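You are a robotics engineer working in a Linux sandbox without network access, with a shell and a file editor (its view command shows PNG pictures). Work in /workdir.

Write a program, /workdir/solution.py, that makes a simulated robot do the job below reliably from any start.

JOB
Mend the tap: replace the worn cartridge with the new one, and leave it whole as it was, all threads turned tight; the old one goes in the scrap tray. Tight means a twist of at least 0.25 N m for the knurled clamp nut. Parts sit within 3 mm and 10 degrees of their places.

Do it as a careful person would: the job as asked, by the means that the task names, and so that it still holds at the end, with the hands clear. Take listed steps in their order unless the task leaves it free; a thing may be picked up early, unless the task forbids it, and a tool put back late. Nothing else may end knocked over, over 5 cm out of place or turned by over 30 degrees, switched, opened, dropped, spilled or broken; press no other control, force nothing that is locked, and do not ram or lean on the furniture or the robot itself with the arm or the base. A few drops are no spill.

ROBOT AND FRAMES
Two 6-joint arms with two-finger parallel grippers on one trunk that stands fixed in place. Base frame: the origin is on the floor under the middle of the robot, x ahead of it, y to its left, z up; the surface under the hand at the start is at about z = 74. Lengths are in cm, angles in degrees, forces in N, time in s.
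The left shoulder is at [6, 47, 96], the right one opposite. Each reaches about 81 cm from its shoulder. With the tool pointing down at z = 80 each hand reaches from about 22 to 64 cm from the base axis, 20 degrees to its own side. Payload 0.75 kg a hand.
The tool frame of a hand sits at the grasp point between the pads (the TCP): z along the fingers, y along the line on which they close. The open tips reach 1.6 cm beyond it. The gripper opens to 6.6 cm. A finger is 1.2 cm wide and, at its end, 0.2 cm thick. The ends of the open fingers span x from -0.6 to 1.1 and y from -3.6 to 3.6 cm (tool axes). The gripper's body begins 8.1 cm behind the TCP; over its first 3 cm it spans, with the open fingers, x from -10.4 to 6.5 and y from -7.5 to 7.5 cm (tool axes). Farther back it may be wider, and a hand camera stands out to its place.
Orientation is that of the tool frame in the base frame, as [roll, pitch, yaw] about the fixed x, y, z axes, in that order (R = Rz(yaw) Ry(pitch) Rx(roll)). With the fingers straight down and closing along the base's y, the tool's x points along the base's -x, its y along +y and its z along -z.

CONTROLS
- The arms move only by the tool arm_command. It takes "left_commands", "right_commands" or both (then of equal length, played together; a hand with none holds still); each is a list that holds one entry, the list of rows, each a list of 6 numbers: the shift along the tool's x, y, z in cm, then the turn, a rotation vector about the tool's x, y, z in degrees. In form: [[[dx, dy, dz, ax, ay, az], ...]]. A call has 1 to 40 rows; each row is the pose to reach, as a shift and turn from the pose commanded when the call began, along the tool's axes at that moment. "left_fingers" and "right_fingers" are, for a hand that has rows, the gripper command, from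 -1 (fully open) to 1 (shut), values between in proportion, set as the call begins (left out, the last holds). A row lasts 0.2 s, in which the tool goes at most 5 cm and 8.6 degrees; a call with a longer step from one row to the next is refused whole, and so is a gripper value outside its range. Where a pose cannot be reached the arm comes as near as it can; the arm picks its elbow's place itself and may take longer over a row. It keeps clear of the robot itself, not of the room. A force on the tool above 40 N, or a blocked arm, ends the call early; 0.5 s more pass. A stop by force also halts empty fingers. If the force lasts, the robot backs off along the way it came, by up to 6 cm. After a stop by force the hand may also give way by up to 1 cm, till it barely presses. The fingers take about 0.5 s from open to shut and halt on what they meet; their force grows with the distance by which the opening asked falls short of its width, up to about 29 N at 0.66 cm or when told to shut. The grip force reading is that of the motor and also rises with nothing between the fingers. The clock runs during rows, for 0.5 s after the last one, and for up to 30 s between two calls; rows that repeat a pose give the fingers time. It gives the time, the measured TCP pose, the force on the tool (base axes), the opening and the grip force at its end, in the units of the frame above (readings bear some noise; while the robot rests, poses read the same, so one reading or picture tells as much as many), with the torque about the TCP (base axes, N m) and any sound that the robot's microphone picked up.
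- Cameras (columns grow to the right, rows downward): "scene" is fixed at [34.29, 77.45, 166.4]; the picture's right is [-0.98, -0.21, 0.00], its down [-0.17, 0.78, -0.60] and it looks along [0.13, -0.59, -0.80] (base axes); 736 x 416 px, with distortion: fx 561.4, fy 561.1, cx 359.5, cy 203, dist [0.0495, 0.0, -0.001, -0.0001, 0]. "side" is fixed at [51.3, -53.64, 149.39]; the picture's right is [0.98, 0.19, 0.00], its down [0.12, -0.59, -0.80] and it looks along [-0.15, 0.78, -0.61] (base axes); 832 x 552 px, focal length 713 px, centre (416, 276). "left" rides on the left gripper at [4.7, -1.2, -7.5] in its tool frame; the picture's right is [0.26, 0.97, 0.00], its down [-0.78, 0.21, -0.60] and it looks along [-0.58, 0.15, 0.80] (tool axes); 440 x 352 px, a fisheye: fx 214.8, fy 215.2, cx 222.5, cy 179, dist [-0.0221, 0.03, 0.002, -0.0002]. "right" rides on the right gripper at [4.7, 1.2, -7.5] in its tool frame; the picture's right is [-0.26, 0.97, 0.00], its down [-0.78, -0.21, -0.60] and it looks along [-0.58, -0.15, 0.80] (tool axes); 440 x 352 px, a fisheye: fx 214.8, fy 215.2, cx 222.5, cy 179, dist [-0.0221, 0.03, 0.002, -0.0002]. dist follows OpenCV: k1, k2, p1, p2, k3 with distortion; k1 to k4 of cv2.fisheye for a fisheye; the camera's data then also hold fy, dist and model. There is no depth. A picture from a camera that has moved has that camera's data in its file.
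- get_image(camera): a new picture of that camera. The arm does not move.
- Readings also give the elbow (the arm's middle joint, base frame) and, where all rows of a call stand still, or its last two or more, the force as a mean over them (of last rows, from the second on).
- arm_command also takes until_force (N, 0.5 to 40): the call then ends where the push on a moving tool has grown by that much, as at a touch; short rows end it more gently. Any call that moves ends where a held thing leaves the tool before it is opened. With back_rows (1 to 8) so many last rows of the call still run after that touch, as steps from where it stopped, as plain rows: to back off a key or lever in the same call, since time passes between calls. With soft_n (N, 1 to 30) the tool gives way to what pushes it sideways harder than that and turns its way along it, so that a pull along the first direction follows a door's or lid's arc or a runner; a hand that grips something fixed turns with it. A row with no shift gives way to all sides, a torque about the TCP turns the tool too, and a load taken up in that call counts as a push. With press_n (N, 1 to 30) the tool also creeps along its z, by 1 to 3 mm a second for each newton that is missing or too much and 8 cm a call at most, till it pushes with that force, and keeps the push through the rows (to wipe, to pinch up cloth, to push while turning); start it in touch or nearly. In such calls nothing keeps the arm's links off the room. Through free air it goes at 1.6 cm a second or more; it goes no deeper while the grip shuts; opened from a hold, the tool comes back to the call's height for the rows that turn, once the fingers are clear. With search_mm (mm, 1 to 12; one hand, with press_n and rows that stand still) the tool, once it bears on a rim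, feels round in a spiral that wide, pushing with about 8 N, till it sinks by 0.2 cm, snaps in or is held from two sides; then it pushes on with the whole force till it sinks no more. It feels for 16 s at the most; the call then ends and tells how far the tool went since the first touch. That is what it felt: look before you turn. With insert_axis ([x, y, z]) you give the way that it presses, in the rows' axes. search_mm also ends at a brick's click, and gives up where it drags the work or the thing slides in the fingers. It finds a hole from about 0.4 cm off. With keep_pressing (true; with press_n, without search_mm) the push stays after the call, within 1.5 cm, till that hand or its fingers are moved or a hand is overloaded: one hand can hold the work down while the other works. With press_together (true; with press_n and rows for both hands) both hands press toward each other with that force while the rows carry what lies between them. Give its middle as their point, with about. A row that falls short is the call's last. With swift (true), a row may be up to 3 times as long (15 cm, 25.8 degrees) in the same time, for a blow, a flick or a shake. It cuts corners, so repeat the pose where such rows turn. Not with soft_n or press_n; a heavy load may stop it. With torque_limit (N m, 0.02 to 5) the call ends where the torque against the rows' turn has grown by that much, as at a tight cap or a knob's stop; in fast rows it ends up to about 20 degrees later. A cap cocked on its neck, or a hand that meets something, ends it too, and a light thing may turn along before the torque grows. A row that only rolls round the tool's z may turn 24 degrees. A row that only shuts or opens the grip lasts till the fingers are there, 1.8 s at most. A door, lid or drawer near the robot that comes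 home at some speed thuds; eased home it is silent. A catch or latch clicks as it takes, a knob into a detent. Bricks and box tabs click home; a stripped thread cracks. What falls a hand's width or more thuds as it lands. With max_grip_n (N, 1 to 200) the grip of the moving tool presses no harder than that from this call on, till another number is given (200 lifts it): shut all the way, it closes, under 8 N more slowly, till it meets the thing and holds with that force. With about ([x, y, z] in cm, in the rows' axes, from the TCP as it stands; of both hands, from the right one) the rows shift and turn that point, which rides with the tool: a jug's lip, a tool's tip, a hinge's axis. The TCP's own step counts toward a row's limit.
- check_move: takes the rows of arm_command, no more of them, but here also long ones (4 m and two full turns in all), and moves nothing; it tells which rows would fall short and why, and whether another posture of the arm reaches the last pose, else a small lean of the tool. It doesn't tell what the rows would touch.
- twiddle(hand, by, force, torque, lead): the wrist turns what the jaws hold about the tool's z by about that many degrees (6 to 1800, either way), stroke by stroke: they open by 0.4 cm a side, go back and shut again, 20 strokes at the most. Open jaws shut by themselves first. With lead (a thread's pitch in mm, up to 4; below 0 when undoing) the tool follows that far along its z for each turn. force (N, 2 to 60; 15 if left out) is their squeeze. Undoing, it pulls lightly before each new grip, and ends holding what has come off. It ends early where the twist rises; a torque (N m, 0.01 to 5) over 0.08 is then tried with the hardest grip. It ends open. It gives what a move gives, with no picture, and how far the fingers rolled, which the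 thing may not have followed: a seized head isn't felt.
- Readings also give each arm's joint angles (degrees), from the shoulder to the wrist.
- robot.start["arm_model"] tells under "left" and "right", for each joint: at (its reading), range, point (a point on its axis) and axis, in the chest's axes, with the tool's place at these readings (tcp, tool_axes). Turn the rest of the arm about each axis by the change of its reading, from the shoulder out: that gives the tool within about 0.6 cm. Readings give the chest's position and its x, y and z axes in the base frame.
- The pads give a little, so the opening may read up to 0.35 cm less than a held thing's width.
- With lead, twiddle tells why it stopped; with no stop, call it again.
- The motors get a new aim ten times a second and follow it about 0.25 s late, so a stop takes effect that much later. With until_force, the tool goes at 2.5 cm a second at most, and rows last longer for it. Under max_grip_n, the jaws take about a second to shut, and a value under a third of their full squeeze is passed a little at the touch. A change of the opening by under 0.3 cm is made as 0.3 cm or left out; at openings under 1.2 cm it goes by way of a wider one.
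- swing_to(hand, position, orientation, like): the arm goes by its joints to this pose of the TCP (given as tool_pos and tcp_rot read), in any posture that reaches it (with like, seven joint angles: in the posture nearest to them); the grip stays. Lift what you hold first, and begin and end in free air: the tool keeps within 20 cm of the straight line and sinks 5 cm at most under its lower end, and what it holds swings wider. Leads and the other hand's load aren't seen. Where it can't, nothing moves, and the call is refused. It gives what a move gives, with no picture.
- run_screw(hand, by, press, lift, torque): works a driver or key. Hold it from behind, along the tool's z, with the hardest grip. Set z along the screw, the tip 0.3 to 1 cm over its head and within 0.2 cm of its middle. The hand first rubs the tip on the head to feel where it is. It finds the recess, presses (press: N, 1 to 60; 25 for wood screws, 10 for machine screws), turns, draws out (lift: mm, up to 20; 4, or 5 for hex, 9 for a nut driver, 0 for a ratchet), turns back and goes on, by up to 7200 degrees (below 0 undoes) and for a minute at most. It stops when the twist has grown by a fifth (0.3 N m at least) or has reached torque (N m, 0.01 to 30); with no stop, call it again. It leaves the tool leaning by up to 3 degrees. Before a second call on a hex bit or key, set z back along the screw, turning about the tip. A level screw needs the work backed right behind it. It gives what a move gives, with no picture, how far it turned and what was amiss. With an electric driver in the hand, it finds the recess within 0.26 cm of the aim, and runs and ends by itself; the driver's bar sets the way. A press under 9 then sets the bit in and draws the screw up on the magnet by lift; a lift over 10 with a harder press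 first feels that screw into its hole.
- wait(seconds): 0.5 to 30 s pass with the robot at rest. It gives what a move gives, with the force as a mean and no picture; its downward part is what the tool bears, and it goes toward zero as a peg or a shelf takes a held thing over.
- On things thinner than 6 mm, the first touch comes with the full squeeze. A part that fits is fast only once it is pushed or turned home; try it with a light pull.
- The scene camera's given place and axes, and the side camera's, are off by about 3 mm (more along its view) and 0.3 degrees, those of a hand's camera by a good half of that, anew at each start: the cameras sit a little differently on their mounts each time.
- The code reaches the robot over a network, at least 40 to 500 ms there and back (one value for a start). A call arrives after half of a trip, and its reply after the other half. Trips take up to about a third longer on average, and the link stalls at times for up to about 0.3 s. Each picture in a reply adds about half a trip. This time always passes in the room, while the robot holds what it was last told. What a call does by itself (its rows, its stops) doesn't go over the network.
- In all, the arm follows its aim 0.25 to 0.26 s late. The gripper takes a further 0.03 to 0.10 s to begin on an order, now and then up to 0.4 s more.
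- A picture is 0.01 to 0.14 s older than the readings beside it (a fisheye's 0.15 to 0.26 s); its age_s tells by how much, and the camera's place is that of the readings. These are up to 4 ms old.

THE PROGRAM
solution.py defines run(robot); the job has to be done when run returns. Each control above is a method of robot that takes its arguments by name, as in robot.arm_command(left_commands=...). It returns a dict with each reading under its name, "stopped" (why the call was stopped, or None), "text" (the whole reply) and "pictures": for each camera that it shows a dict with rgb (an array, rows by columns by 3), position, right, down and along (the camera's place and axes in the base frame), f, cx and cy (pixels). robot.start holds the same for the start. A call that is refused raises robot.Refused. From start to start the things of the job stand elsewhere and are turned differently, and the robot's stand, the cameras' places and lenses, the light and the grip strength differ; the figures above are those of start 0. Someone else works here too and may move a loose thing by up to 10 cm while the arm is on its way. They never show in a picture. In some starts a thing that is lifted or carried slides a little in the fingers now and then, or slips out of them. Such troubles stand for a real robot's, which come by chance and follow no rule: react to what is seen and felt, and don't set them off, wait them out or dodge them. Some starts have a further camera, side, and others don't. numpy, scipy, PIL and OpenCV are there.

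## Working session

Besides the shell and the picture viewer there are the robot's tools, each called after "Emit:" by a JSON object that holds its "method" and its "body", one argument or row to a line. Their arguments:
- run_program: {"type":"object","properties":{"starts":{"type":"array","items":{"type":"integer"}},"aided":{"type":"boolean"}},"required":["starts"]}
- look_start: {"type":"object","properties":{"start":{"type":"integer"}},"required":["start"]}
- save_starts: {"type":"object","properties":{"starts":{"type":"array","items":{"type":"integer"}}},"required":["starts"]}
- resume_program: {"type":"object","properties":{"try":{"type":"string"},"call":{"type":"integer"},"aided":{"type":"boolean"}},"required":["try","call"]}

Start 0 reads:
time_s: 0.0
left_tool_pos: [31.23, 27.87, 114.7]
left_tcp_rot: [179.4, -0.6, 179.9]
left_contact_force: [0.0, 0.1, -0.3]
left_moment: [-0.02, 0.0, 0.03]
left_width: 6.6
left_grasp_force: 0.1
left_joint angles: [37.2, -5.4, 0.0, 79.4, -0.1, 106.8, 37.1]
left_elbow: [8.5, 45.1, 126.41]
right_tool_pos: [28.75, -2.79, 106.3]
right_tcp_rot: [-179.1, -0.4, -179.8]
right_contact_force: [-0.7, 0.9, 0.1]
right_moment: [0.03, -0.01, 0.01]
right_width: 6.6
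right_grasp_force: 0.1
right_joint angles: [62.8, 32.6, 0.0, 41.5, 0.0, 106.9, 62.6]
right_elbow: [15.71, -28.19, 118.11]
chest position: [-0.01, -0.01, 95.99]
chest axes: [[1.0, -0.0002, 0.0], [0.0002, 1.0, 0.0], [0.0, 0.0, 1.0]]
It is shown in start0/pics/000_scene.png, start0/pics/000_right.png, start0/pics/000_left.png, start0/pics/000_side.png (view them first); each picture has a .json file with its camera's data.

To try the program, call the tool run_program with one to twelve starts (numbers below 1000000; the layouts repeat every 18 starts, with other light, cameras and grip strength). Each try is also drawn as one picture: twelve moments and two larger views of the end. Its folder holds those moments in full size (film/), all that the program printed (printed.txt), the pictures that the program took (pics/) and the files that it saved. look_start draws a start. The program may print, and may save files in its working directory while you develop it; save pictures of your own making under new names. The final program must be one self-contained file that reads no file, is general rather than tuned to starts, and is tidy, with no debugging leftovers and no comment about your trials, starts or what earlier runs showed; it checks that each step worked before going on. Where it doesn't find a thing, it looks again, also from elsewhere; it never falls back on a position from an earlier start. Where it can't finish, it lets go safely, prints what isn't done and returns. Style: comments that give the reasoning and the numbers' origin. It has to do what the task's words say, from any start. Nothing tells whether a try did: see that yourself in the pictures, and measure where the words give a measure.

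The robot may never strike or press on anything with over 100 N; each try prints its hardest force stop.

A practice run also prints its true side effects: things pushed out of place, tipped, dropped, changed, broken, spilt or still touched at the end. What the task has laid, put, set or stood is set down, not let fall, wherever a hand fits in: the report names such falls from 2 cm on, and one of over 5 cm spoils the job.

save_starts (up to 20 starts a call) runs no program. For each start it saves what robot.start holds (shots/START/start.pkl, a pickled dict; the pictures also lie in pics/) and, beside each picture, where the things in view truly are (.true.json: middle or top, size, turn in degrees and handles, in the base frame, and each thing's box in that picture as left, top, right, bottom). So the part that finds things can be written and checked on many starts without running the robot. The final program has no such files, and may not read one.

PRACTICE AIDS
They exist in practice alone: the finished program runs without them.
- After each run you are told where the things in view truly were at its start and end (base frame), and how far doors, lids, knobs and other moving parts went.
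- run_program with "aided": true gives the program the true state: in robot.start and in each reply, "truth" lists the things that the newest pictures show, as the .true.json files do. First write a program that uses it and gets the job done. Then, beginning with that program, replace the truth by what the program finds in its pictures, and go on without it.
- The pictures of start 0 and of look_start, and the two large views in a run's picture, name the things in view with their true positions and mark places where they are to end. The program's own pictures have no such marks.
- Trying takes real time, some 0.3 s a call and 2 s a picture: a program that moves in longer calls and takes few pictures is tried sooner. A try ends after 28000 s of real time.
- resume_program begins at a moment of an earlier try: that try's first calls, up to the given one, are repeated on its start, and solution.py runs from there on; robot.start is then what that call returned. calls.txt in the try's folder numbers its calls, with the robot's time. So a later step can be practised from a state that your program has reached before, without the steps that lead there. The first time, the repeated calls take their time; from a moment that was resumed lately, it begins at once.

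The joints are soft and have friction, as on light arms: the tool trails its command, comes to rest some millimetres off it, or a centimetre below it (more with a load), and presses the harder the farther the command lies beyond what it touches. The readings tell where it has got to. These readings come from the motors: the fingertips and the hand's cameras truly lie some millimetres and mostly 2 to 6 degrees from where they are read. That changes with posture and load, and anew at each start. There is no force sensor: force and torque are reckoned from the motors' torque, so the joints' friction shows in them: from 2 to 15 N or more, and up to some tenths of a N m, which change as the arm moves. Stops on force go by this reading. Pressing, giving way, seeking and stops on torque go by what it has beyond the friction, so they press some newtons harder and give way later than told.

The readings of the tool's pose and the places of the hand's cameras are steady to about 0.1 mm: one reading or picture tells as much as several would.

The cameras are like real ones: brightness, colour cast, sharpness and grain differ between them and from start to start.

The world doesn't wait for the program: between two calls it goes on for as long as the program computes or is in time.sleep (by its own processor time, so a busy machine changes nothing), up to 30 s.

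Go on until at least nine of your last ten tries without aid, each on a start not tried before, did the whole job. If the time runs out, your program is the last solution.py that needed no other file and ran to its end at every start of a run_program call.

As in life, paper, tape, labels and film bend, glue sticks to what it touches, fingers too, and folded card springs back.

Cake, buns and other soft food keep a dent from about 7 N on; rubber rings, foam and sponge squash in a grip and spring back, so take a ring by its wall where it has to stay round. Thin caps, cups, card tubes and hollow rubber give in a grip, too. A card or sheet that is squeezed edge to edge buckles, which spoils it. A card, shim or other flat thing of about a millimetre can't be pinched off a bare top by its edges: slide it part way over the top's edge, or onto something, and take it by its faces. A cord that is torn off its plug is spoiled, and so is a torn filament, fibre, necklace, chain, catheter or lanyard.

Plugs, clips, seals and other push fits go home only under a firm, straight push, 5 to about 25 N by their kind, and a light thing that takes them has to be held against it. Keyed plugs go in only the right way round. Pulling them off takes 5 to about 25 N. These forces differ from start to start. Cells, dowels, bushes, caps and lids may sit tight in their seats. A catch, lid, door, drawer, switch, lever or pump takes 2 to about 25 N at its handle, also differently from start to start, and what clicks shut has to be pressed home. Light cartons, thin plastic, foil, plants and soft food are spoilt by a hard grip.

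```bash
cd /workdir; ls -laR . | head -60; cat start0/pics/*.json; nproc; python3 --version
```

```text
.:
total 16
drwxr-xr-x  4 agent agent 4096 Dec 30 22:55 .
drwxr-xr-x 22 root  root  4096 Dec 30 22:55 ..
drwxr-xr-x  2 agent agent 4096 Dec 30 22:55 pics
drwxr-xr-x  3 agent agent 4096 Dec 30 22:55 start0

./pics:
total 8
drwxr-xr-x 2 agent agent 4096 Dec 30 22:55 .
drwxr-xr-x 4 agent agent 4096 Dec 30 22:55 ..

./start0:
total 12
drwxr-xr-x 3 agent agent 4096 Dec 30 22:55 .
drwxr-xr-x 4 agent agent 4096 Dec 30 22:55 ..
drwxr-xr-x 2 agent agent 4096 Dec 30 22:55 pics

./start0/pics:
total 1472
drwxr-xr-x 2 agent agent   4096 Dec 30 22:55 .
drwxr-xr-x 3 agent agent   4096 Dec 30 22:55 ..
-rw-r--r-- 1 agent agent    268 Jan  1  1970 000_left.json
-rw-r--r-- 1 agent agent 191797 Jan  1  1970 000_left.png
-rw-r--r-- 1 agent agent    270 Jan  1  1970 000_right.json
-rw-r--r-- 1 agent agent 191249 Jan  1  1970 000_right.png
-rw-r--r-- 1 agent agent    269 Jan  1  1970 000_scene.json
-rw-r--r-- 1 agent agent 417647 Jan  1  1970 000_scene.png
-rw-r--r-- 1 agent agent    194 Jan  1  1970 000_side.json
-rw-r--r-- 1 agent agent 676509 Jan  1  1970 000_side.png
{"position": [26.56, 26.6, 122.26], "right": [-0.2556, 0.9667, 0.0118], "down": [0.7822, 0.1996, 0.5902], "along": [0.5681, 0.1601, -0.8072], "f": 214.8, "cx": 222.5, "cy": 179.0, "fy": 215.2, "dist": [-0.0221, 0.03, 0.002, -0.0002], "model": "fisheye", "age_s": 0.21}{"position": [24.01, -1.47, 113.8], "right": [0.2521, 0.9676, -0.0166], "down": [0.7806, -0.1933, 0.5943], "along": [0.5719, -0.1628, -0.804], "f": 214.8, "cx": 222.5, "cy": 179.0, "fy": 215.2, "dist": [-0.0221, 0.03, 0.002, -0.0002], "model": "fisheye", "age_s": 0.232}{"position": [34.29, 77.45, 166.4], "right": [-0.978, -0.2087, 0.0], "down": [-0.1669, 0.7819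, -0.6006], "along": [0.1254, -0.5874, -0.7995], "f": 561.4, "cx": 359.5, "cy": 203.0, "fy": 561.1, "dist": [0.0495, 0.0, -0.001, -0.0001, 0], "model": "radial", "age_s": 0.11}{"position": [51.3, -53.64, 149.39], "right": [0.9815, 0.1916, 0.0], "down": [0.1161, -0.5946, -0.7956], "along": [-0.1524, 0.7809, -0.6058], "f": 713.0, "cx": 416.0, "cy": 276.0, "age_s": 0.09}2
Python 3.13.15
```

View /workdir/start0/pics/000_scene.png

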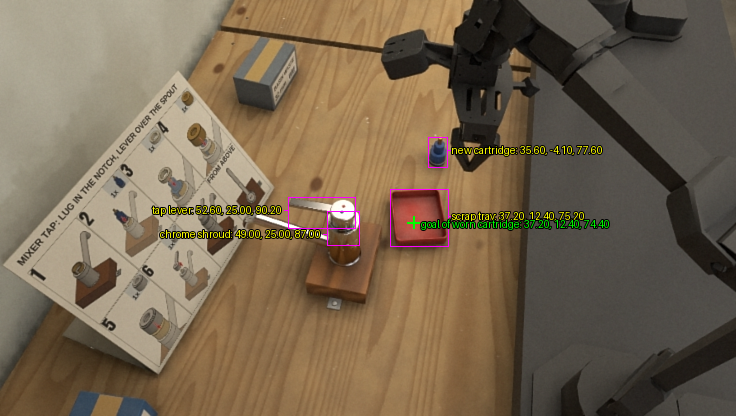

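View /workdir/start0/pics/000_side.png

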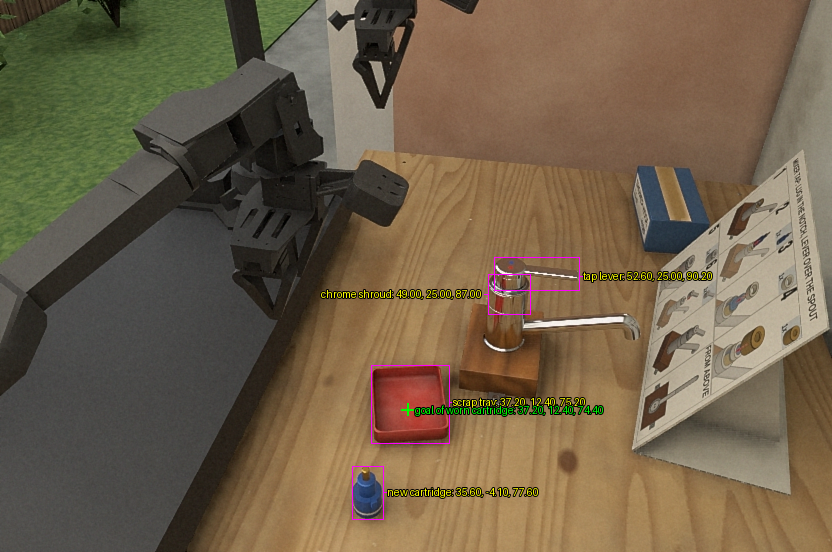

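View /workdir/start0/pics/000_right.png

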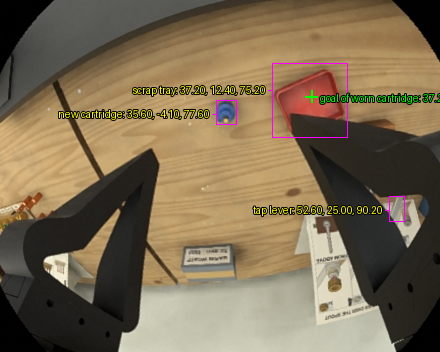

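View /workdir/start0/pics/000_left.png

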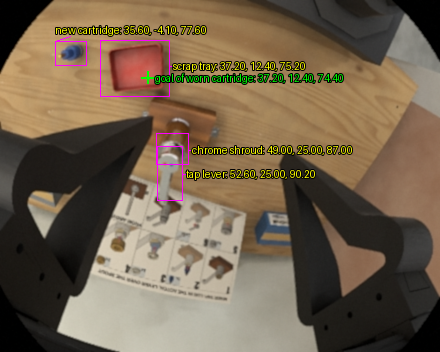

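Emit:
{"method": "save_starts", "body": {
  "starts": [0,1,2,3,4,5,6,7,8,9,10,11,12,13,14,15,16,17]
}}

```text
shots/0: start.pkl, pics/000_scene.true.json, pics/000_right.true.json, pics/000_left.true.json, pics/000_side.true.json
shots/1: start.pkl, pics/000_scene.true.json, pics/000_right.true.json, pics/000_left.true.json, pics/000_side.true.json
shots/2: start.pkl, pics/000_scene.true.json, pics/000_right.true.json, pics/000_left.true.json, pics/000_side.true.json
shots/3: start.pkl, pics/000_scene.true.json, pics/000_right.true.json, pics/000_left.true.json, pics/000_side.true.json
shots/4: start.pkl, pics/000_scene.true.json, pics/000_right.true.json, pics/000_left.true.json, pics/000_side.true.json
shots/5: start.pkl, pics/000_scene.true.json, pics/000_right.true.json, pics/000_left.true.json, pics/000_side.true.json
shots/6: start.pkl, pics/000_scene.true.json, pics/000_right.true.json, pics/000_left.true.json, pics/000_side.true.json
shots/7: start.pkl, pics/000_scene.true.json, pics/000_right.true.json, pics/000_left.true.json, pics/000_side.true.json
shots/8: start.pkl, pics/000_scene.true.json, pics/000_right.true.json, pics/000_left.true.json, pics/000_side.true.json
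shots/9: start.pkl, pics/000_scene.true.json, pics/000_right.true.json, pics/000_left.true.json, pics/000_side.true.json
shots/10: start.pkl, pics/000_scene.true.json, pics/000_right.true.json, pics/000_left.true.json, pics/000_side.true.json
shots/11: start.pkl, pics/000_scene.true.json, pics/000_right.true.json, pics/000_left.true.json, pics/000_side.true.json
shots/12: start.pkl, pics/000_scene.true.json, pics/000_right.true.json, pics/000_left.true.json, pics/000_side.true.json
shots/13: start.pkl, pics/000_scene.true.json, pics/000_right.true.json, pics/000_left.true.json, pics/000_side.true.json
shots/14: start.pkl, pics/000_scene.true.json, pics/000_right.true.json, pics/000_left.true.json, pics/000_side.true.json
shots/15: start.pkl, pics/000_scene.true.json, pics/000_right.true.json, pics/000_left.true.json, pics/000_side.true.json
shots/16: start.pkl, pics/000_scene.true.json, pics/000_right.true.json, pics/000_left.true.json, pics/000_side.true.json
shots/17: start.pkl, pics/000_scene.true.json, pics/000_right.true.json, pics/000_left.true.json, pics/000_side.true.json
```

```bash
cd /workdir; ls -R shots/0 shots/1; for f in shots/0/pics/*.true.json; do echo $f; cat $f; echo; done; python3 -c "
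import pickle
d=pickle.load(open('shots/0/start.pkl','rb'))
for k,v in d.items():
    if k=='pictures':
        for c,p in v.items(): print(c,{a:(b if a!='rgb' else b.shape) for a,b in p.items()})
    else: print(k,':',v)
"; pip list 2>/dev/null; free -g
```

```text
shots/0:
pics
start.pkl

shots/0/pics:
000_left.json
000_left.png
000_left.true.json
000_right.json
000_right.png
000_right.true.json
000_scene.json
000_scene.png
000_scene.true.json
000_side.json
000_side.png
000_side.true.json

shots/1:
pics
start.pkl

shots/1/pics:
000_left.json
000_left.png
000_left.true.json
000_right.json
000_right.png
000_right.true.json
000_scene.json
000_scene.png
000_scene.true.json
000_side.json
000_side.png
000_side.true.json
shots/0/pics/000_left.true.json
{"time_s": 0.0, "things": [{"name": "new cartridge", "centre": [35.6, -4.1, 77.6], "size": [3.5, 3.8, 7.3], "yaw": 40.0, "tilt": 0, "foot_top_z": [74.0, 81.3], "box": [55, 41, 86, 65]}, {"name": "chrome shroud", "centre": [49.0, 25.0, 87.0], "size": [5.5, 5.5, 3.8], "yaw": -90.0, "tilt": 0, "foot_top_z": [85.1, 88.8], "box": [156, 133, 188, 164]}, {"name": "tap lever", "centre": [52.6, 25.0, 90.2], "size": [4.2, 11.3, 2.6], "yaw": -90.0, "tilt": 0, "foot_top_z": [88.9, 91.5], "box": [157, 146, 182, 200]}, {"name": "mixer scrap", "top": [37.2, 12.4, 74.4], "size": [11.4, 9.4], "yaw": -74.0}, {"name": "scrap tray", "centre": [37.2, 12.4, 75.2], "size": [12.0, 10.0, 2.5], "yaw": -74.0, "tilt": 0, "foot_top_z": [74.0, 76.5], "box": [100, 40, 169, 96]}]}
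shots/0/pics/000_right.true.json
{"time_s": 0.0, "things": [{"name": "new cartridge", "centre": [35.6, -4.1, 77.6], "size": [3.5, 3.8, 7.3], "yaw": 40.0, "tilt": 0, "foot_top_z": [74.0, 81.3], "box": [216, 100, 236, 124]}, {"name": "chrome shroud", "centre": [49.0, 25.0, 87.0], "size": [5.5, 5.5, 3.8], "yaw": -90.0, "tilt": 0, "foot_top_z": [85.1, 88.8]}, {"name": "tap lever", "centre": [52.6, 25.0, 90.2], "size": [4.2, 11.3, 2.6], "yaw": -90.0, "tilt": 0, "foot_top_z": [88.9, 91.5], "box": [389, 196, 404, 221]}, {"name": "mixer scrap", "top": [37.2, 12.4, 74.4], "size": [11.4, 9.4], "yaw": -74.0}, {"name": "scrap tray", "centre": [37.2, 12.4, 75.2], "size": [12.0, 10.0, 2.5], "yaw": -74.0, "tilt": 0, "foot_top_z": [74.0, 76.5], "box": [272, 63, 347, 137]}]}
shots/0/pics/000_scene.true.json
{"time_s": 0.0, "things": [{"name": "new cartridge", "centre": [35.6, -4.1, 77.6], "size": [3.5, 3.8, 7.3], "yaw": 40.0, "tilt": 0, "foot_top_z": [74.0, 81.3], "box": [428, 137, 447, 167]}, {"name": "chrome shroud", "centre": [49.0, 25.0, 87.0], "size": [5.5, 5.5, 3.8], "yaw": -90.0, "tilt": 0, "foot_top_z": [85.1, 88.8], "box": [327, 211, 359, 245]}, {"name": "tap lever", "centre": [52.6, 25.0, 90.2], "size": [4.2, 11.3, 2.6], "yaw": -90.0, "tilt": 0, "foot_top_z": [88.9, 91.5], "box": [288, 197, 355, 228]}, {"name": "mixer scrap", "top": [37.2, 12.4, 74.4], "size": [11.4, 9.4], "yaw": -74.0}, {"name": "scrap tray", "centre": [37.2, 12.4, 75.2], "size": [12.0, 10.0, 2.5], "yaw": -74.0, "tilt": 0, "foot_top_z": [74.0, 76.5], "box": [390, 189, 448, 246]}]}
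shots/0/pics/000_side.true.json
{"time_s": 0.0, "things": [{"name": "new cartridge", "centre": [35.6, -4.1, 77.6], "size": [3.5, 3.8, 7.3], "yaw": 40.0, "tilt": 0, "foot_top_z": [74.0, 81.3], "box": [352, 466, 383, 519]}, {"name": "chrome shroud", "centre": [49.0, 25.0, 87.0], "size": [5.5, 5.5, 3.8], "yaw": -90.0, "tilt": 0, "foot_top_z": [85.1, 88.8], "box": [488, 274, 530, 314]}, {"name": "tap lever", "centre": [52.6, 25.0, 90.2], "size": [4.2, 11.3, 2.6], "yaw": -90.0, "tilt": 0, "foot_top_z": [88.9, 91.5], "box": [494, 257, 579, 290]}, {"name": "mixer scrap", "top": [37.2, 12.4, 74.4], "size": [11.4, 9.4], "yaw": -74.0}, {"name": "scrap tray", "centre": [37.2, 12.4, 75.2], "size": [12.0, 10.0, 2.5], "yaw": -74.0, "tilt": 0, "foot_top_z": [74.0, 76.5], "box": [371, 365, 449, 443]}]}
stopped : None
text : time_s: 0.0
left_tool_pos: [31.23, 27.87, 114.7]
left_tcp_rot: [179.4, -0.6, 179.9]
left_contact_force: [0.0, 0.1, -0.3]
left_moment: [-0.02, 0.0, 0.03]
left_width: 6.6
left_grasp_force: 0.1
left_joint angles: [37.2, -5.4, 0.0, 79.4, -0.1, 106.8, 37.1]
left_elbow: [8.5, 45.1, 126.41]
right_tool_pos: [28.75, -2.79, 106.3]
right_tcp_rot: [-179.1, -0.4, -179.8]
right_contact_force: [-0.7, 0.9, 0.1]
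right_moment: [0.03, -0.01, 0.01]
right_width: 6.6
right_grasp_force: 0.1
right_joint angles: [62.8, 32.6, 0.0, 41.5, 0.0, 106.9, 62.6]
right_elbow: [15.71, -28.19, 118.11]
chest position: [-0.01, -0.01, 95.99]
chest axes: [[1.0, -0.0002, 0.0], [0.0002, 1.0, 0.0], [0.0, 0.0, 1.0]]
time_s : 0.0
left_tool_pos : [31.23, 27.87, 114.7]
left_tcp_rot : [179.4, -0.6, 179.9]
left_contact_force : [0.0, 0.1, -0.3]
left_moment : [-0.02, 0.0, 0.03]
left_width : 6.6
left_grasp_force : 0.1
left_joint angles : [37.2, -5.4, 0.0, 79.4, -0.1, 106.8, 37.1]
left_elbow : [8.5, 45.1, 126.41]
right_tool_pos : [28.75, -2.79, 106.3]
right_tcp_rot : [-179.1, -0.4, -179.8]
right_contact_force : [-0.7, 0.9, 0.1]
right_moment : [0.03, -0.01, 0.01]
right_width : 6.6
right_grasp_force : 0.1
right_joint angles : [62.8, 32.6, 0.0, 41.5, 0.0, 106.9, 62.6]
right_elbow : [15.71, -28.19, 118.11]
chest position : [-0.01, -0.01, 95.99]
chest axes : [[1.0, -0.0002, 0.0], [0.0002, 1.0, 0.0], [0.0, 0.0, 1.0]]
scene {'position': array([ 34.29,  77.45, 166.4 ]), 'right': array([-0.978 , -0.2087,  0.    ]), 'down': array([-0.1669,  0.7819, -0.6006]), 'along': array([ 0.1254, -0.5874, -0.7995]), 'f': 561.4, 'cx': 359.5, 'cy': 203.0, 'fy': 561.1, 'dist': array([ 0.0495,  0.    , -0.001 , -0.0001,  0.    ]), 'model': 'radial', 'age_s': 0.11, 'rgb': (416, 736, 3)}
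right {'position': array([ 24.01,  -1.47, 113.8 ]), 'right': array([ 0.2521,  0.9676, -0.0166]), 'down': array([ 0.7806, -0.1933,  0.5943]), 'along': array([ 0.5719, -0.1628, -0.804 ]), 'f': 214.8, 'cx': 222.5, 'cy': 179.0, 'fy': 215.2, 'dist': array([-0.0221,  0.03  ,  0.002 , -0.0002]), 'model': 'fisheye', 'age_s': 0.232, 'rgb': (352, 440, 3)}
left {'position': array([ 26.56,  26.6 , 122.26]), 'right': array([-0.2556,  0.9667,  0.0118]), 'down': array([0.7822, 0.1996, 0.5902]), 'along': array([ 0.5681,  0.1601, -0.8072]), 'f': 214.8, 'cx': 222.5, 'cy': 179.0, 'fy': 215.2, 'dist': array([-0.0221,  0.03  ,  0.002 , -0.0002]), 'model': 'fisheye', 'age_s': 0.21, 'rgb': (352, 440, 3)}
side {'position': array([ 51.3 , -53.64, 149.39]), 'right': array([0.9815, 0.1916, 0.    ]), 'down': array([ 0.1161, -0.5946, -0.7956]), 'along': array([-0.1524,  0.7809, -0.6058]), 'f': 713.0, 'cx': 416.0, 'cy': 276.0, 'age_s': 0.09, 'rgb': (552, 832, 3)}
arm_model : {'left': {'at': [37.19, -5.4, 0.01, 79.44, -0.06, 106.81, 37.05], 'range': [[-175.0, 175.0], [-104.0, 70.0], [0.0, 0.0], [2.0, 178.0], [-175.0, 175.0], [-105.0, 126.0], [-175.0, 175.0]], 'point': [[6.0, 47.0, -4.81], [6.0, 47.0, 0.0], [6.0, 47.0, 0.0], [8.47, 45.12, 30.43], [23.79, 33.5, 35.93], [31.45, 27.69, 38.67], [31.34, 27.79, 28.2]], 'axis': [[0.0, 0.0, -1.0], [0.6044, 0.7967, 0.0], [0.0, 0.0, 0.0], [0.6044, 0.7967, 0.0], [-0.766, 0.5811, -0.2749], [0.6042, 0.7968, 0.0011], [0.0112, -0.0099, 0.9999]], 'slides': [False, False, False, False, False, False, False], 'tcp': [31.24, 27.89, 18.7], 'tool_axes': [[-0.9999, 0.0012, 0.0104], [0.0013, 1.0, 0.0099], [-0.0104, 0.0099, -0.9999]]}, 'right': {'at': [62.8, 32.62, 0.0, 41.46, -0.01, 106.87, 62.58], 'range': [[-175.0, 175.0], [-104.0, 70.0], [0.0, 0.0], [2.0, 178.0], [-175.0,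 175.0], [-105.0, 126.0], [-175.0, 175.0]], 'point': [[6.0, -47.0, -4.8], [6.0, -47.0, 0.0], [6.0, -47.0, 0.0], [15.69, -28.16, 22.06], [24.48, -11.05, 27.54], [28.87, -2.5, 30.29], [28.79, -2.65, 19.81]], 'axis': [[0.0, 0.0, 1.0], [-0.8894, 0.4571, 0.0], [0.0, 0.0, 0.0], [-0.8894, 0.4571, 0.0], [0.4396, 0.8553, 0.2742], [-0.8894, 0.4572, -0.0001], [-0.0075, -0.0149, -0.9999]], 'slides': [False, False, False, False, False, False, False], 'tcp': [28.73, -2.79, 10.31], 'tool_axes': [[-1.0, -0.0029, 0.0067], [-0.003, 0.9999, -0.0148], [-0.0067, -0.0149, -0.9999]]}}
               total        used        free      shared  buff/cache   available
Mem:               3           0           3           0           0           3
Swap:              0           0           0
```

```bash
cd /workdir; python3 -c "
import json,pickle,glob
for s in range(18):
    d=pickle.load(open(f'shots/{s}/start.pkl','rb'))
    print(s,list(d['pictures']), d['left_tool_pos'], d['right_tool_pos'], d['pictures']['scene']['position'], d['pictures']['scene']['f'], d['pictures']['scene']['rgb'].shape, d['pictures'].get('side',{}).get('position'))
    seen={}
    for f in glob.glob(f'shots/{s}/pics/*.true.json'):
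        for t in json.load(open(f))['things']: seen[t['name']]=t
    for n,t in seen.items(): print('    ',n,t.get('centre',t.get('top')),t['size'],t['yaw'],t.get('foot_top_z'))
"; python3 -c "import numpy,scipy,cv2,PIL;print(numpy.__version__,scipy.__version__,cv2.__version__,PIL.__version__)"; python3 -c "import matplotlib" ; python3 -c "import sklearn"; python3 -c "import torch"; which gcc
```

```text
0 ['scene', 'right', 'left', 'side'] [31.23, 27.87, 114.7] [28.75, -2.79, 106.3] [ 34.29  77.45 166.4 ] 561.4 (416, 736, 3) [ 51.3  -53.64 149.39]
     new cartridge [35.6, -4.1, 77.6] [3.5, 3.8, 7.3] 40.0 [74.0, 81.3]
     chrome shroud [49.0, 25.0, 87.0] [5.5, 5.5, 3.8] -90.0 [85.1, 88.8]
     tap lever [52.6, 25.0, 90.2] [4.2, 11.3, 2.6] -90.0 [88.9, 91.5]
     mixer scrap [37.2, 12.4, 74.4] [11.4, 9.4] -74.0 None
     scrap tray [37.2, 12.4, 75.2] [12.0, 10.0, 2.5] -74.0 [74.0, 76.5]
1 ['scene', 'right', 'left', 'side'] [32.16, 26.78, 108.86] [28.48, -4.39, 106.33] [ 28.52 -46.66 158.56] 474.7 (416, 736, 3) [   5.78 -114.38  189.5 ]
     new cartridge [45.5, 9.1, 77.6] [3.5, 3.8, 7.3] -112.0 [74.0, 81.3]
     chrome shroud [54.0, 20.0, 87.0] [5.5, 5.5, 3.8] -90.0 [85.1, 88.8]
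     tap lever [57.6, 20.0, 90.2] [4.2, 11.3, 2.6] -90.0 [88.9, 91.5]
     mixer scrap [46.9, -8.2, 74.4] [11.4, 9.4] -70.0 None
     scrap tray [46.9, -8.2, 75.2] [12.0, 10.0, 2.5] -70.0 [74.0, 76.5]
2 ['scene', 'right', 'left', 'side'] [43.57, 38.19, 106.48] [28.95, -0.3, 106.54] [ 44.04 -57.6  137.66] 431.1 (416, 736, 3) [ -21.88 -155.69  198.13]
     new cartridge [37.0, 0.7, 77.6] [3.5, 3.8, 7.3] 47.0 [74.0, 81.3]
     chrome shroud [49.0, 25.0, 87.0] [5.5, 5.5, 3.8] -90.0 [85.1, 88.8]
     tap lever [52.6, 25.0, 90.2] [4.2, 11.3, 2.6] -90.0 [88.9, 91.5]
     mixer scrap [47.9, -2.5, 74.4] [11.4, 9.4] 76.0 None
     scrap tray [47.9, -2.5, 75.2] [12.0, 10.0, 2.5] 76.0 [74.0, 76.5]
3 ['scene', 'right', 'left', 'side'] [28.94, 20.4, 111.6] [28.58, -3.71, 106.31] [ 24.05 -55.14 144.5 ] 466.9 (416, 736, 3) [  6.27  76.27 144.5 ]
     new cartridge [60.7, 5.8, 77.6] [3.5, 3.8, 7.3] 14.0 [74.0, 81.3]
     chrome shroud [49.0, 20.0, 87.0] [5.5, 5.5, 3.8] -90.0 [85.1, 88.8]
     tap lever [52.6, 20.0, 90.2] [4.2, 11.3, 2.6] -90.0 [88.9, 91.5]
     mixer scrap [41.4, -5.4, 74.4] [11.4, 9.4] -24.0 None
     scrap tray [41.4, -5.4, 75.2] [12.0, 10.0, 2.5] -24.0 [74.0, 76.5]
4 ['scene', 'right', 'left', 'side'] [30.02, 18.71, 112.71] [27.73, -7.77, 106.37] [ 23.26  71.02 155.1 ] 561.4 (416, 736, 3) [ 16.25 -50.76 155.1 ]
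     new cartridge [39.7, -3.1, 77.6] [3.5, 3.8, 7.3] 104.0 [74.0, 81.3]
     chrome shroud [49.0, 15.0, 87.0] [5.5, 5.5, 3.8] -90.0 [85.1, 88.8]
     tap lever [52.6, 15.0, 90.2] [4.2, 11.3, 2.6] -90.0 [88.9, 91.5]
     mixer scrap [52.0, -6.2, 74.4] [11.4, 9.4] 140.0 None
     scrap tray [52.0, -6.2, 75.2] [12.0, 10.0, 2.5] 140.0 [74.0, 76.5]
5 ['scene', 'right', 'left', 'side'] [26.49, 11.67, 110.13] [26.98, -10.24, 106.43] [ 37.35 -52.41 160.34] 430.7 (416, 736, 3) [  21.73 -133.34  177.56]
     new cartridge [58.1, -3.1, 77.6] [3.5, 3.8, 7.3] 28.0 [74.0, 81.3]
     chrome shroud [49.0, 15.0, 87.0] [5.5, 5.5, 3.8] -90.0 [85.1, 88.8]
     tap lever [52.6, 15.0, 90.2] [4.2, 11.3, 2.6] -90.0 [88.9, 91.5]
     mixer scrap [52.5, -20.4, 74.4] [11.4, 9.4] -103.0 None
     scrap tray [52.5, -20.4, 75.2] [12.0, 10.0, 2.5] -103.0 [74.0, 76.5]
6 ['scene', 'right', 'left', 'side'] [30.44, 28.8, 117.29] [28.66, -3.31, 106.35] [ 35.77 -50.85 153.68] 447.2 (416, 736, 3) [ 36.77  72.4  153.68]
     new cartridge [54.3, 4.8, 77.6] [3.5, 3.8, 7.3] -84.0 [74.0, 81.3]
     chrome shroud [49.0, 25.0, 87.0] [5.5, 5.5, 3.8] -90.0 [85.1, 88.8]
     tap lever [52.6, 25.0, 90.2] [4.2, 11.3, 2.6] -90.0 [88.9, 91.5]
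     mixer scrap [45.3, -6.5, 74.4] [11.4, 9.4] -152.0 None
     scrap tray [45.3, -6.5, 75.2] [12.0, 10.0, 2.5] -152.0 [74.0, 76.5]
7 ['scene', 'right', 'left', 'side'] [30.3, 74.02, 105.43] [28.09, -6.33, 106.35] [  6.29 -21.67 175.2 ] 561.4 (416, 736, 3) [ 83.4  -49.04 155.16]
     new cartridge [47.9, -4.9, 77.6] [3.5, 3.8, 7.3] -100.0 [74.0, 81.3]
     chrome shroud [49.0, 15.0, 87.0] [5.5, 5.5, 3.8] -90.0 [85.1, 88.8]
     tap lever [52.6, 15.0, 90.2] [4.2, 11.3, 2.6] -90.0 [88.9, 91.5]
     mixer scrap [51.0, -17.6, 74.4] [11.4, 9.4] -101.0 None
     scrap tray [51.0, -17.6, 75.2] [12.0, 10.0, 2.5] -101.0 [74.0, 76.5]
8 ['scene', 'right', 'left', 'side'] [29.18, 74.94, 105.45] [28.08, -6.64, 106.34] [ 30.18 -57.18 153.11] 502.5 (416, 736, 3) [ 82.12 -23.83 177.06]
     new cartridge [35.1, -2.9, 77.6] [3.5, 3.8, 7.3] -114.0 [74.0, 81.3]
     chrome shroud [49.0, 15.0, 87.0] [5.5, 5.5, 3.8] -90.0 [85.1, 88.8]
     tap lever [52.6, 15.0, 90.2] [4.2, 11.3, 2.6] -90.0 [88.9, 91.5]
     mixer scrap [63.5, -9.2, 74.4] [11.4, 9.4] -120.0 None
9 ['scene', 'right', 'left', 'side'] [30.59, 73.7, 105.45] [27.27, -9.47, 106.38] [-18.24 -39.34 191.72] 561.4 (416, 736, 3) [ 78.73 -51.33 143.63]
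     new cartridge [46.9, -19.4, 77.6] [3.5, 3.8, 7.3] -151.0 [74.0, 81.3]
     chrome shroud [49.0, 15.0, 87.0] [5.5, 5.5, 3.8] -90.0 [85.1, 88.8]
     tap lever [52.6, 15.0, 90.2] [4.2, 11.3, 2.6] -90.0 [88.9, 91.5]
     mixer scrap [49.6, -5.9, 74.4] [11.4, 9.4] 120.0 None
     scrap tray [49.6, -5.9, 75.2] [12.0, 10.0, 2.5] 120.0 [74.0, 76.5]
10 ['scene', 'right', 'left', 'side'] [37.7, 24.56, 106.47] [26.77, -10.81, 106.44] [   4.82 -107.08  204.71] 561.4 (416, 736, 3) [ 24.74 -55.63 153.91]
     new cartridge [55.1, -5.8, 77.6] [3.5, 3.8, 7.3] -132.0 [74.0, 81.3]
     chrome shroud [49.0, 15.0, 87.0] [5.5, 5.5, 3.8] -90.0 [85.1, 88.8]
     tap lever [52.6, 15.0, 90.2] [4.2, 11.3, 2.6] -90.0 [88.9, 91.5]
     mixer scrap [54.4, -19.0, 74.4] [11.4, 9.4] -94.0 None
     scrap tray [54.4, -19.0, 75.2] [12.0, 10.0, 2.5] -94.0 [74.0, 76.5]
11 ['scene', 'right', 'left', 'side'] [31.96, 26.95, 111.94] [28.94, -0.34, 106.33] [ 25.59  60.48 162.73] 561.4 (416, 736, 3) [ 46.24 -76.32 170.95]
     new cartridge [58.3, 11.7, 77.6] [3.5, 3.8, 7.3] -111.0 [74.0, 81.3]
     chrome shroud [49.0, 25.0, 87.0] [5.5, 5.5, 3.8] -90.0 [85.1, 88.8]
     tap lever [52.6, 25.0, 90.2] [4.2, 11.3, 2.6] -90.0 [88.9, 91.5]
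     mixer scrap [47.0, -2.1, 74.4] [11.4, 9.4] -79.0 None
     scrap tray [47.0, -2.1, 75.2] [12.0, 10.0, 2.5] -79.0 [74.0, 76.5]
12 ['scene', 'right', 'left', 'side'] [27.54, 22.25, 115.15] [28.88, -0.26, 106.35] [ 15.17  77.39 161.98] 561.4 (416, 736, 3) [  4.13 -20.58 166.69]
     new cartridge [35.8, -1.0, 77.6] [3.5, 3.8, 7.3] 3.0 [74.0, 81.3]
     chrome shroud [49.0, 25.0, 87.0] [5.5, 5.5, 3.8] -90.0 [85.1, 88.8]
     tap lever [52.6, 25.0, 90.2] [4.2, 11.3, 2.6] -90.0 [88.9, 91.5]
     mixer scrap [53.5, 7.1, 74.4] [11.4, 9.4] -39.0 None
     scrap tray [53.5, 7.1, 75.2] [12.0, 10.0, 2.5] -39.0 [74.0, 76.5]
13 ['scene', 'right', 'left', 'side'] [35.93, 30.41, 108.89] [28.85, -0.96, 106.3] [ 10.75  75.99 140.28] 561.4 (416, 736, 3) [   7.4  -113.87  179.29]
     new cartridge [41.4, 0.0, 77.6] [3.5, 3.8, 7.3] -100.0 [74.0, 81.3]
     chrome shroud [49.0, 25.0, 87.0] [5.5, 5.5, 3.8] -90.0 [85.1, 88.8]
     tap lever [52.6, 25.0, 90.2] [4.2, 11.3, 2.6] -90.0 [88.9, 91.5]
     mixer scrap [54.1, 2.0, 74.4] [11.4, 9.4] -145.0 None
     scrap tray [54.1, 2.0, 75.2] [12.0, 10.0, 2.5] -145.0 [74.0, 76.5]
14 ['scene', 'right', 'left', 'side'] [34.04, 24.24, 106.45] [28.71, -2.7, 106.32] [ 19.29  80.38 141.84] 561.4 (416, 736, 3) [  5.75 -82.34 158.46]
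     new cartridge [42.0, 5.2, 77.6] [3.5, 3.8, 7.3] 106.0 [74.0, 81.3]
     chrome shroud [49.0, 20.0, 87.0] [5.5, 5.5, 3.8] -90.0 [85.1, 88.8]
     tap lever [52.6, 20.0, 90.2] [4.2, 11.3, 2.6] -90.0 [88.9, 91.5]
     mixer scrap [56.3, 1.4, 74.4] [11.4, 9.4] -34.0 None
     scrap tray [56.3, 1.4, 75.2] [12.0, 10.0, 2.5] -34.0 [74.0, 76.5]
15 ['scene', 'right', 'left', 'side'] [31.7, 27.34, 113.2] [28.51, -4.55, 108.56] [ 17.45  63.79 158.41] 561.4 (416, 736, 3) [ 24.13 -53.09 138.97]
     new cartridge [40.1, 6.0, 77.6] [3.5, 3.8, 7.3] 96.0 [74.0, 81.3]
     chrome shroud [54.0, 25.0, 87.0] [5.5, 5.5, 3.8] -90.0 [85.1, 88.8]
     tap lever [57.6, 25.0, 90.2] [4.2, 11.3, 2.6] -90.0 [88.9, 91.5]
     mixer scrap [52.1, 4.0, 74.4] [11.4, 9.4] 174.0 None
     scrap tray [52.1, 4.0, 75.2] [12.0, 10.0, 2.5] 174.0 [74.0, 76.5]
16 ['scene', 'right', 'left', 'side'] [34.82, 23.2, 106.43] [28.08, -6.41, 106.33] [ 20.17 -61.28 140.92] 514.1 (416, 736, 3) [  8.32  65.64 140.92]
     new cartridge [37.7, 3.1, 77.6] [3.5, 3.8, 7.3] -140.0 [74.0, 81.3]
     chrome shroud [49.0, 15.0, 87.0] [5.5, 5.5, 3.8] -90.0 [85.1, 88.8]
     tap lever [52.6, 15.0, 90.2] [4.2, 11.3, 2.6] -90.0 [88.9, 91.5]
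     mixer scrap [54.5, -9.6, 74.4] [11.4, 9.4] -91.0 None
     scrap tray [54.5, -9.6, 75.2] [12.0, 10.0, 2.5] -91.0 [74.0, 76.5]
17 ['scene', 'right', 'left', 'side'] [35.65, 21.83, 106.43] [27.42, -8.9, 106.4] [ 26.29  74.53 151.25] 561.4 (416, 736, 3) [ 58.64 -62.   145.28]
     new cartridge [34.9, -3.4, 77.6] [3.5, 3.8, 7.3] 121.0 [74.0, 81.3]
     chrome shroud [49.0, 15.0, 87.0] [5.5, 5.5, 3.8] -90.0 [85.1, 88.8]
     tap lever [52.6, 15.0, 90.2] [4.2, 11.3, 2.6] -90.0 [88.9, 91.5]
     mixer scrap [53.8, -3.5, 74.4] [11.4, 9.4] -82.0 None
     scrap tray [53.8, -3.5, 75.2] [12.0, 10.0, 2.5] -82.0 [74.0, 76.5]
2.3.5 1.16.1 4.12.0 12.3.0Traceback (most recent call last):
  File "<string>", line 1, in <module>
    import matplotlib
ModuleNotFoundError: No module named 'matplotlib'
Traceback (most recent call last):
  File "<string>", line 1, in <module>
    import sklearn
ModuleNotFoundError: No module named 'sklearn'
Traceback (most recent call last):
  File "<string>", line 1, in <module>
    import torch
ModuleNotFoundError: No module named 'torch'
which: no gcc in (/usr/local/sbin:/usr/local/bin:/usr/sbin:/usr/bin:/sbin:/bin)
```

```bash
cd /workdir; mkdir -p v; python3 -c "
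import cv2,numpy as np
for k in range(3):
    ims=[]
    for s in range(k*6,k*6+6):
        im=cv2.imread(f'shots/{s}/pics/000_scene.png'); im=cv2.resize(im,(736,416)) ; cv2.putText(im,str(s),(10,30),0,1,(0,255,255),2); ims.append(im)
    cv2.imwrite(f'v/m{k}.png',np.vstack([np.hstack(ims[i:i+2]) for i in (0,2,4)]))
"
```

```text
(no output)
```

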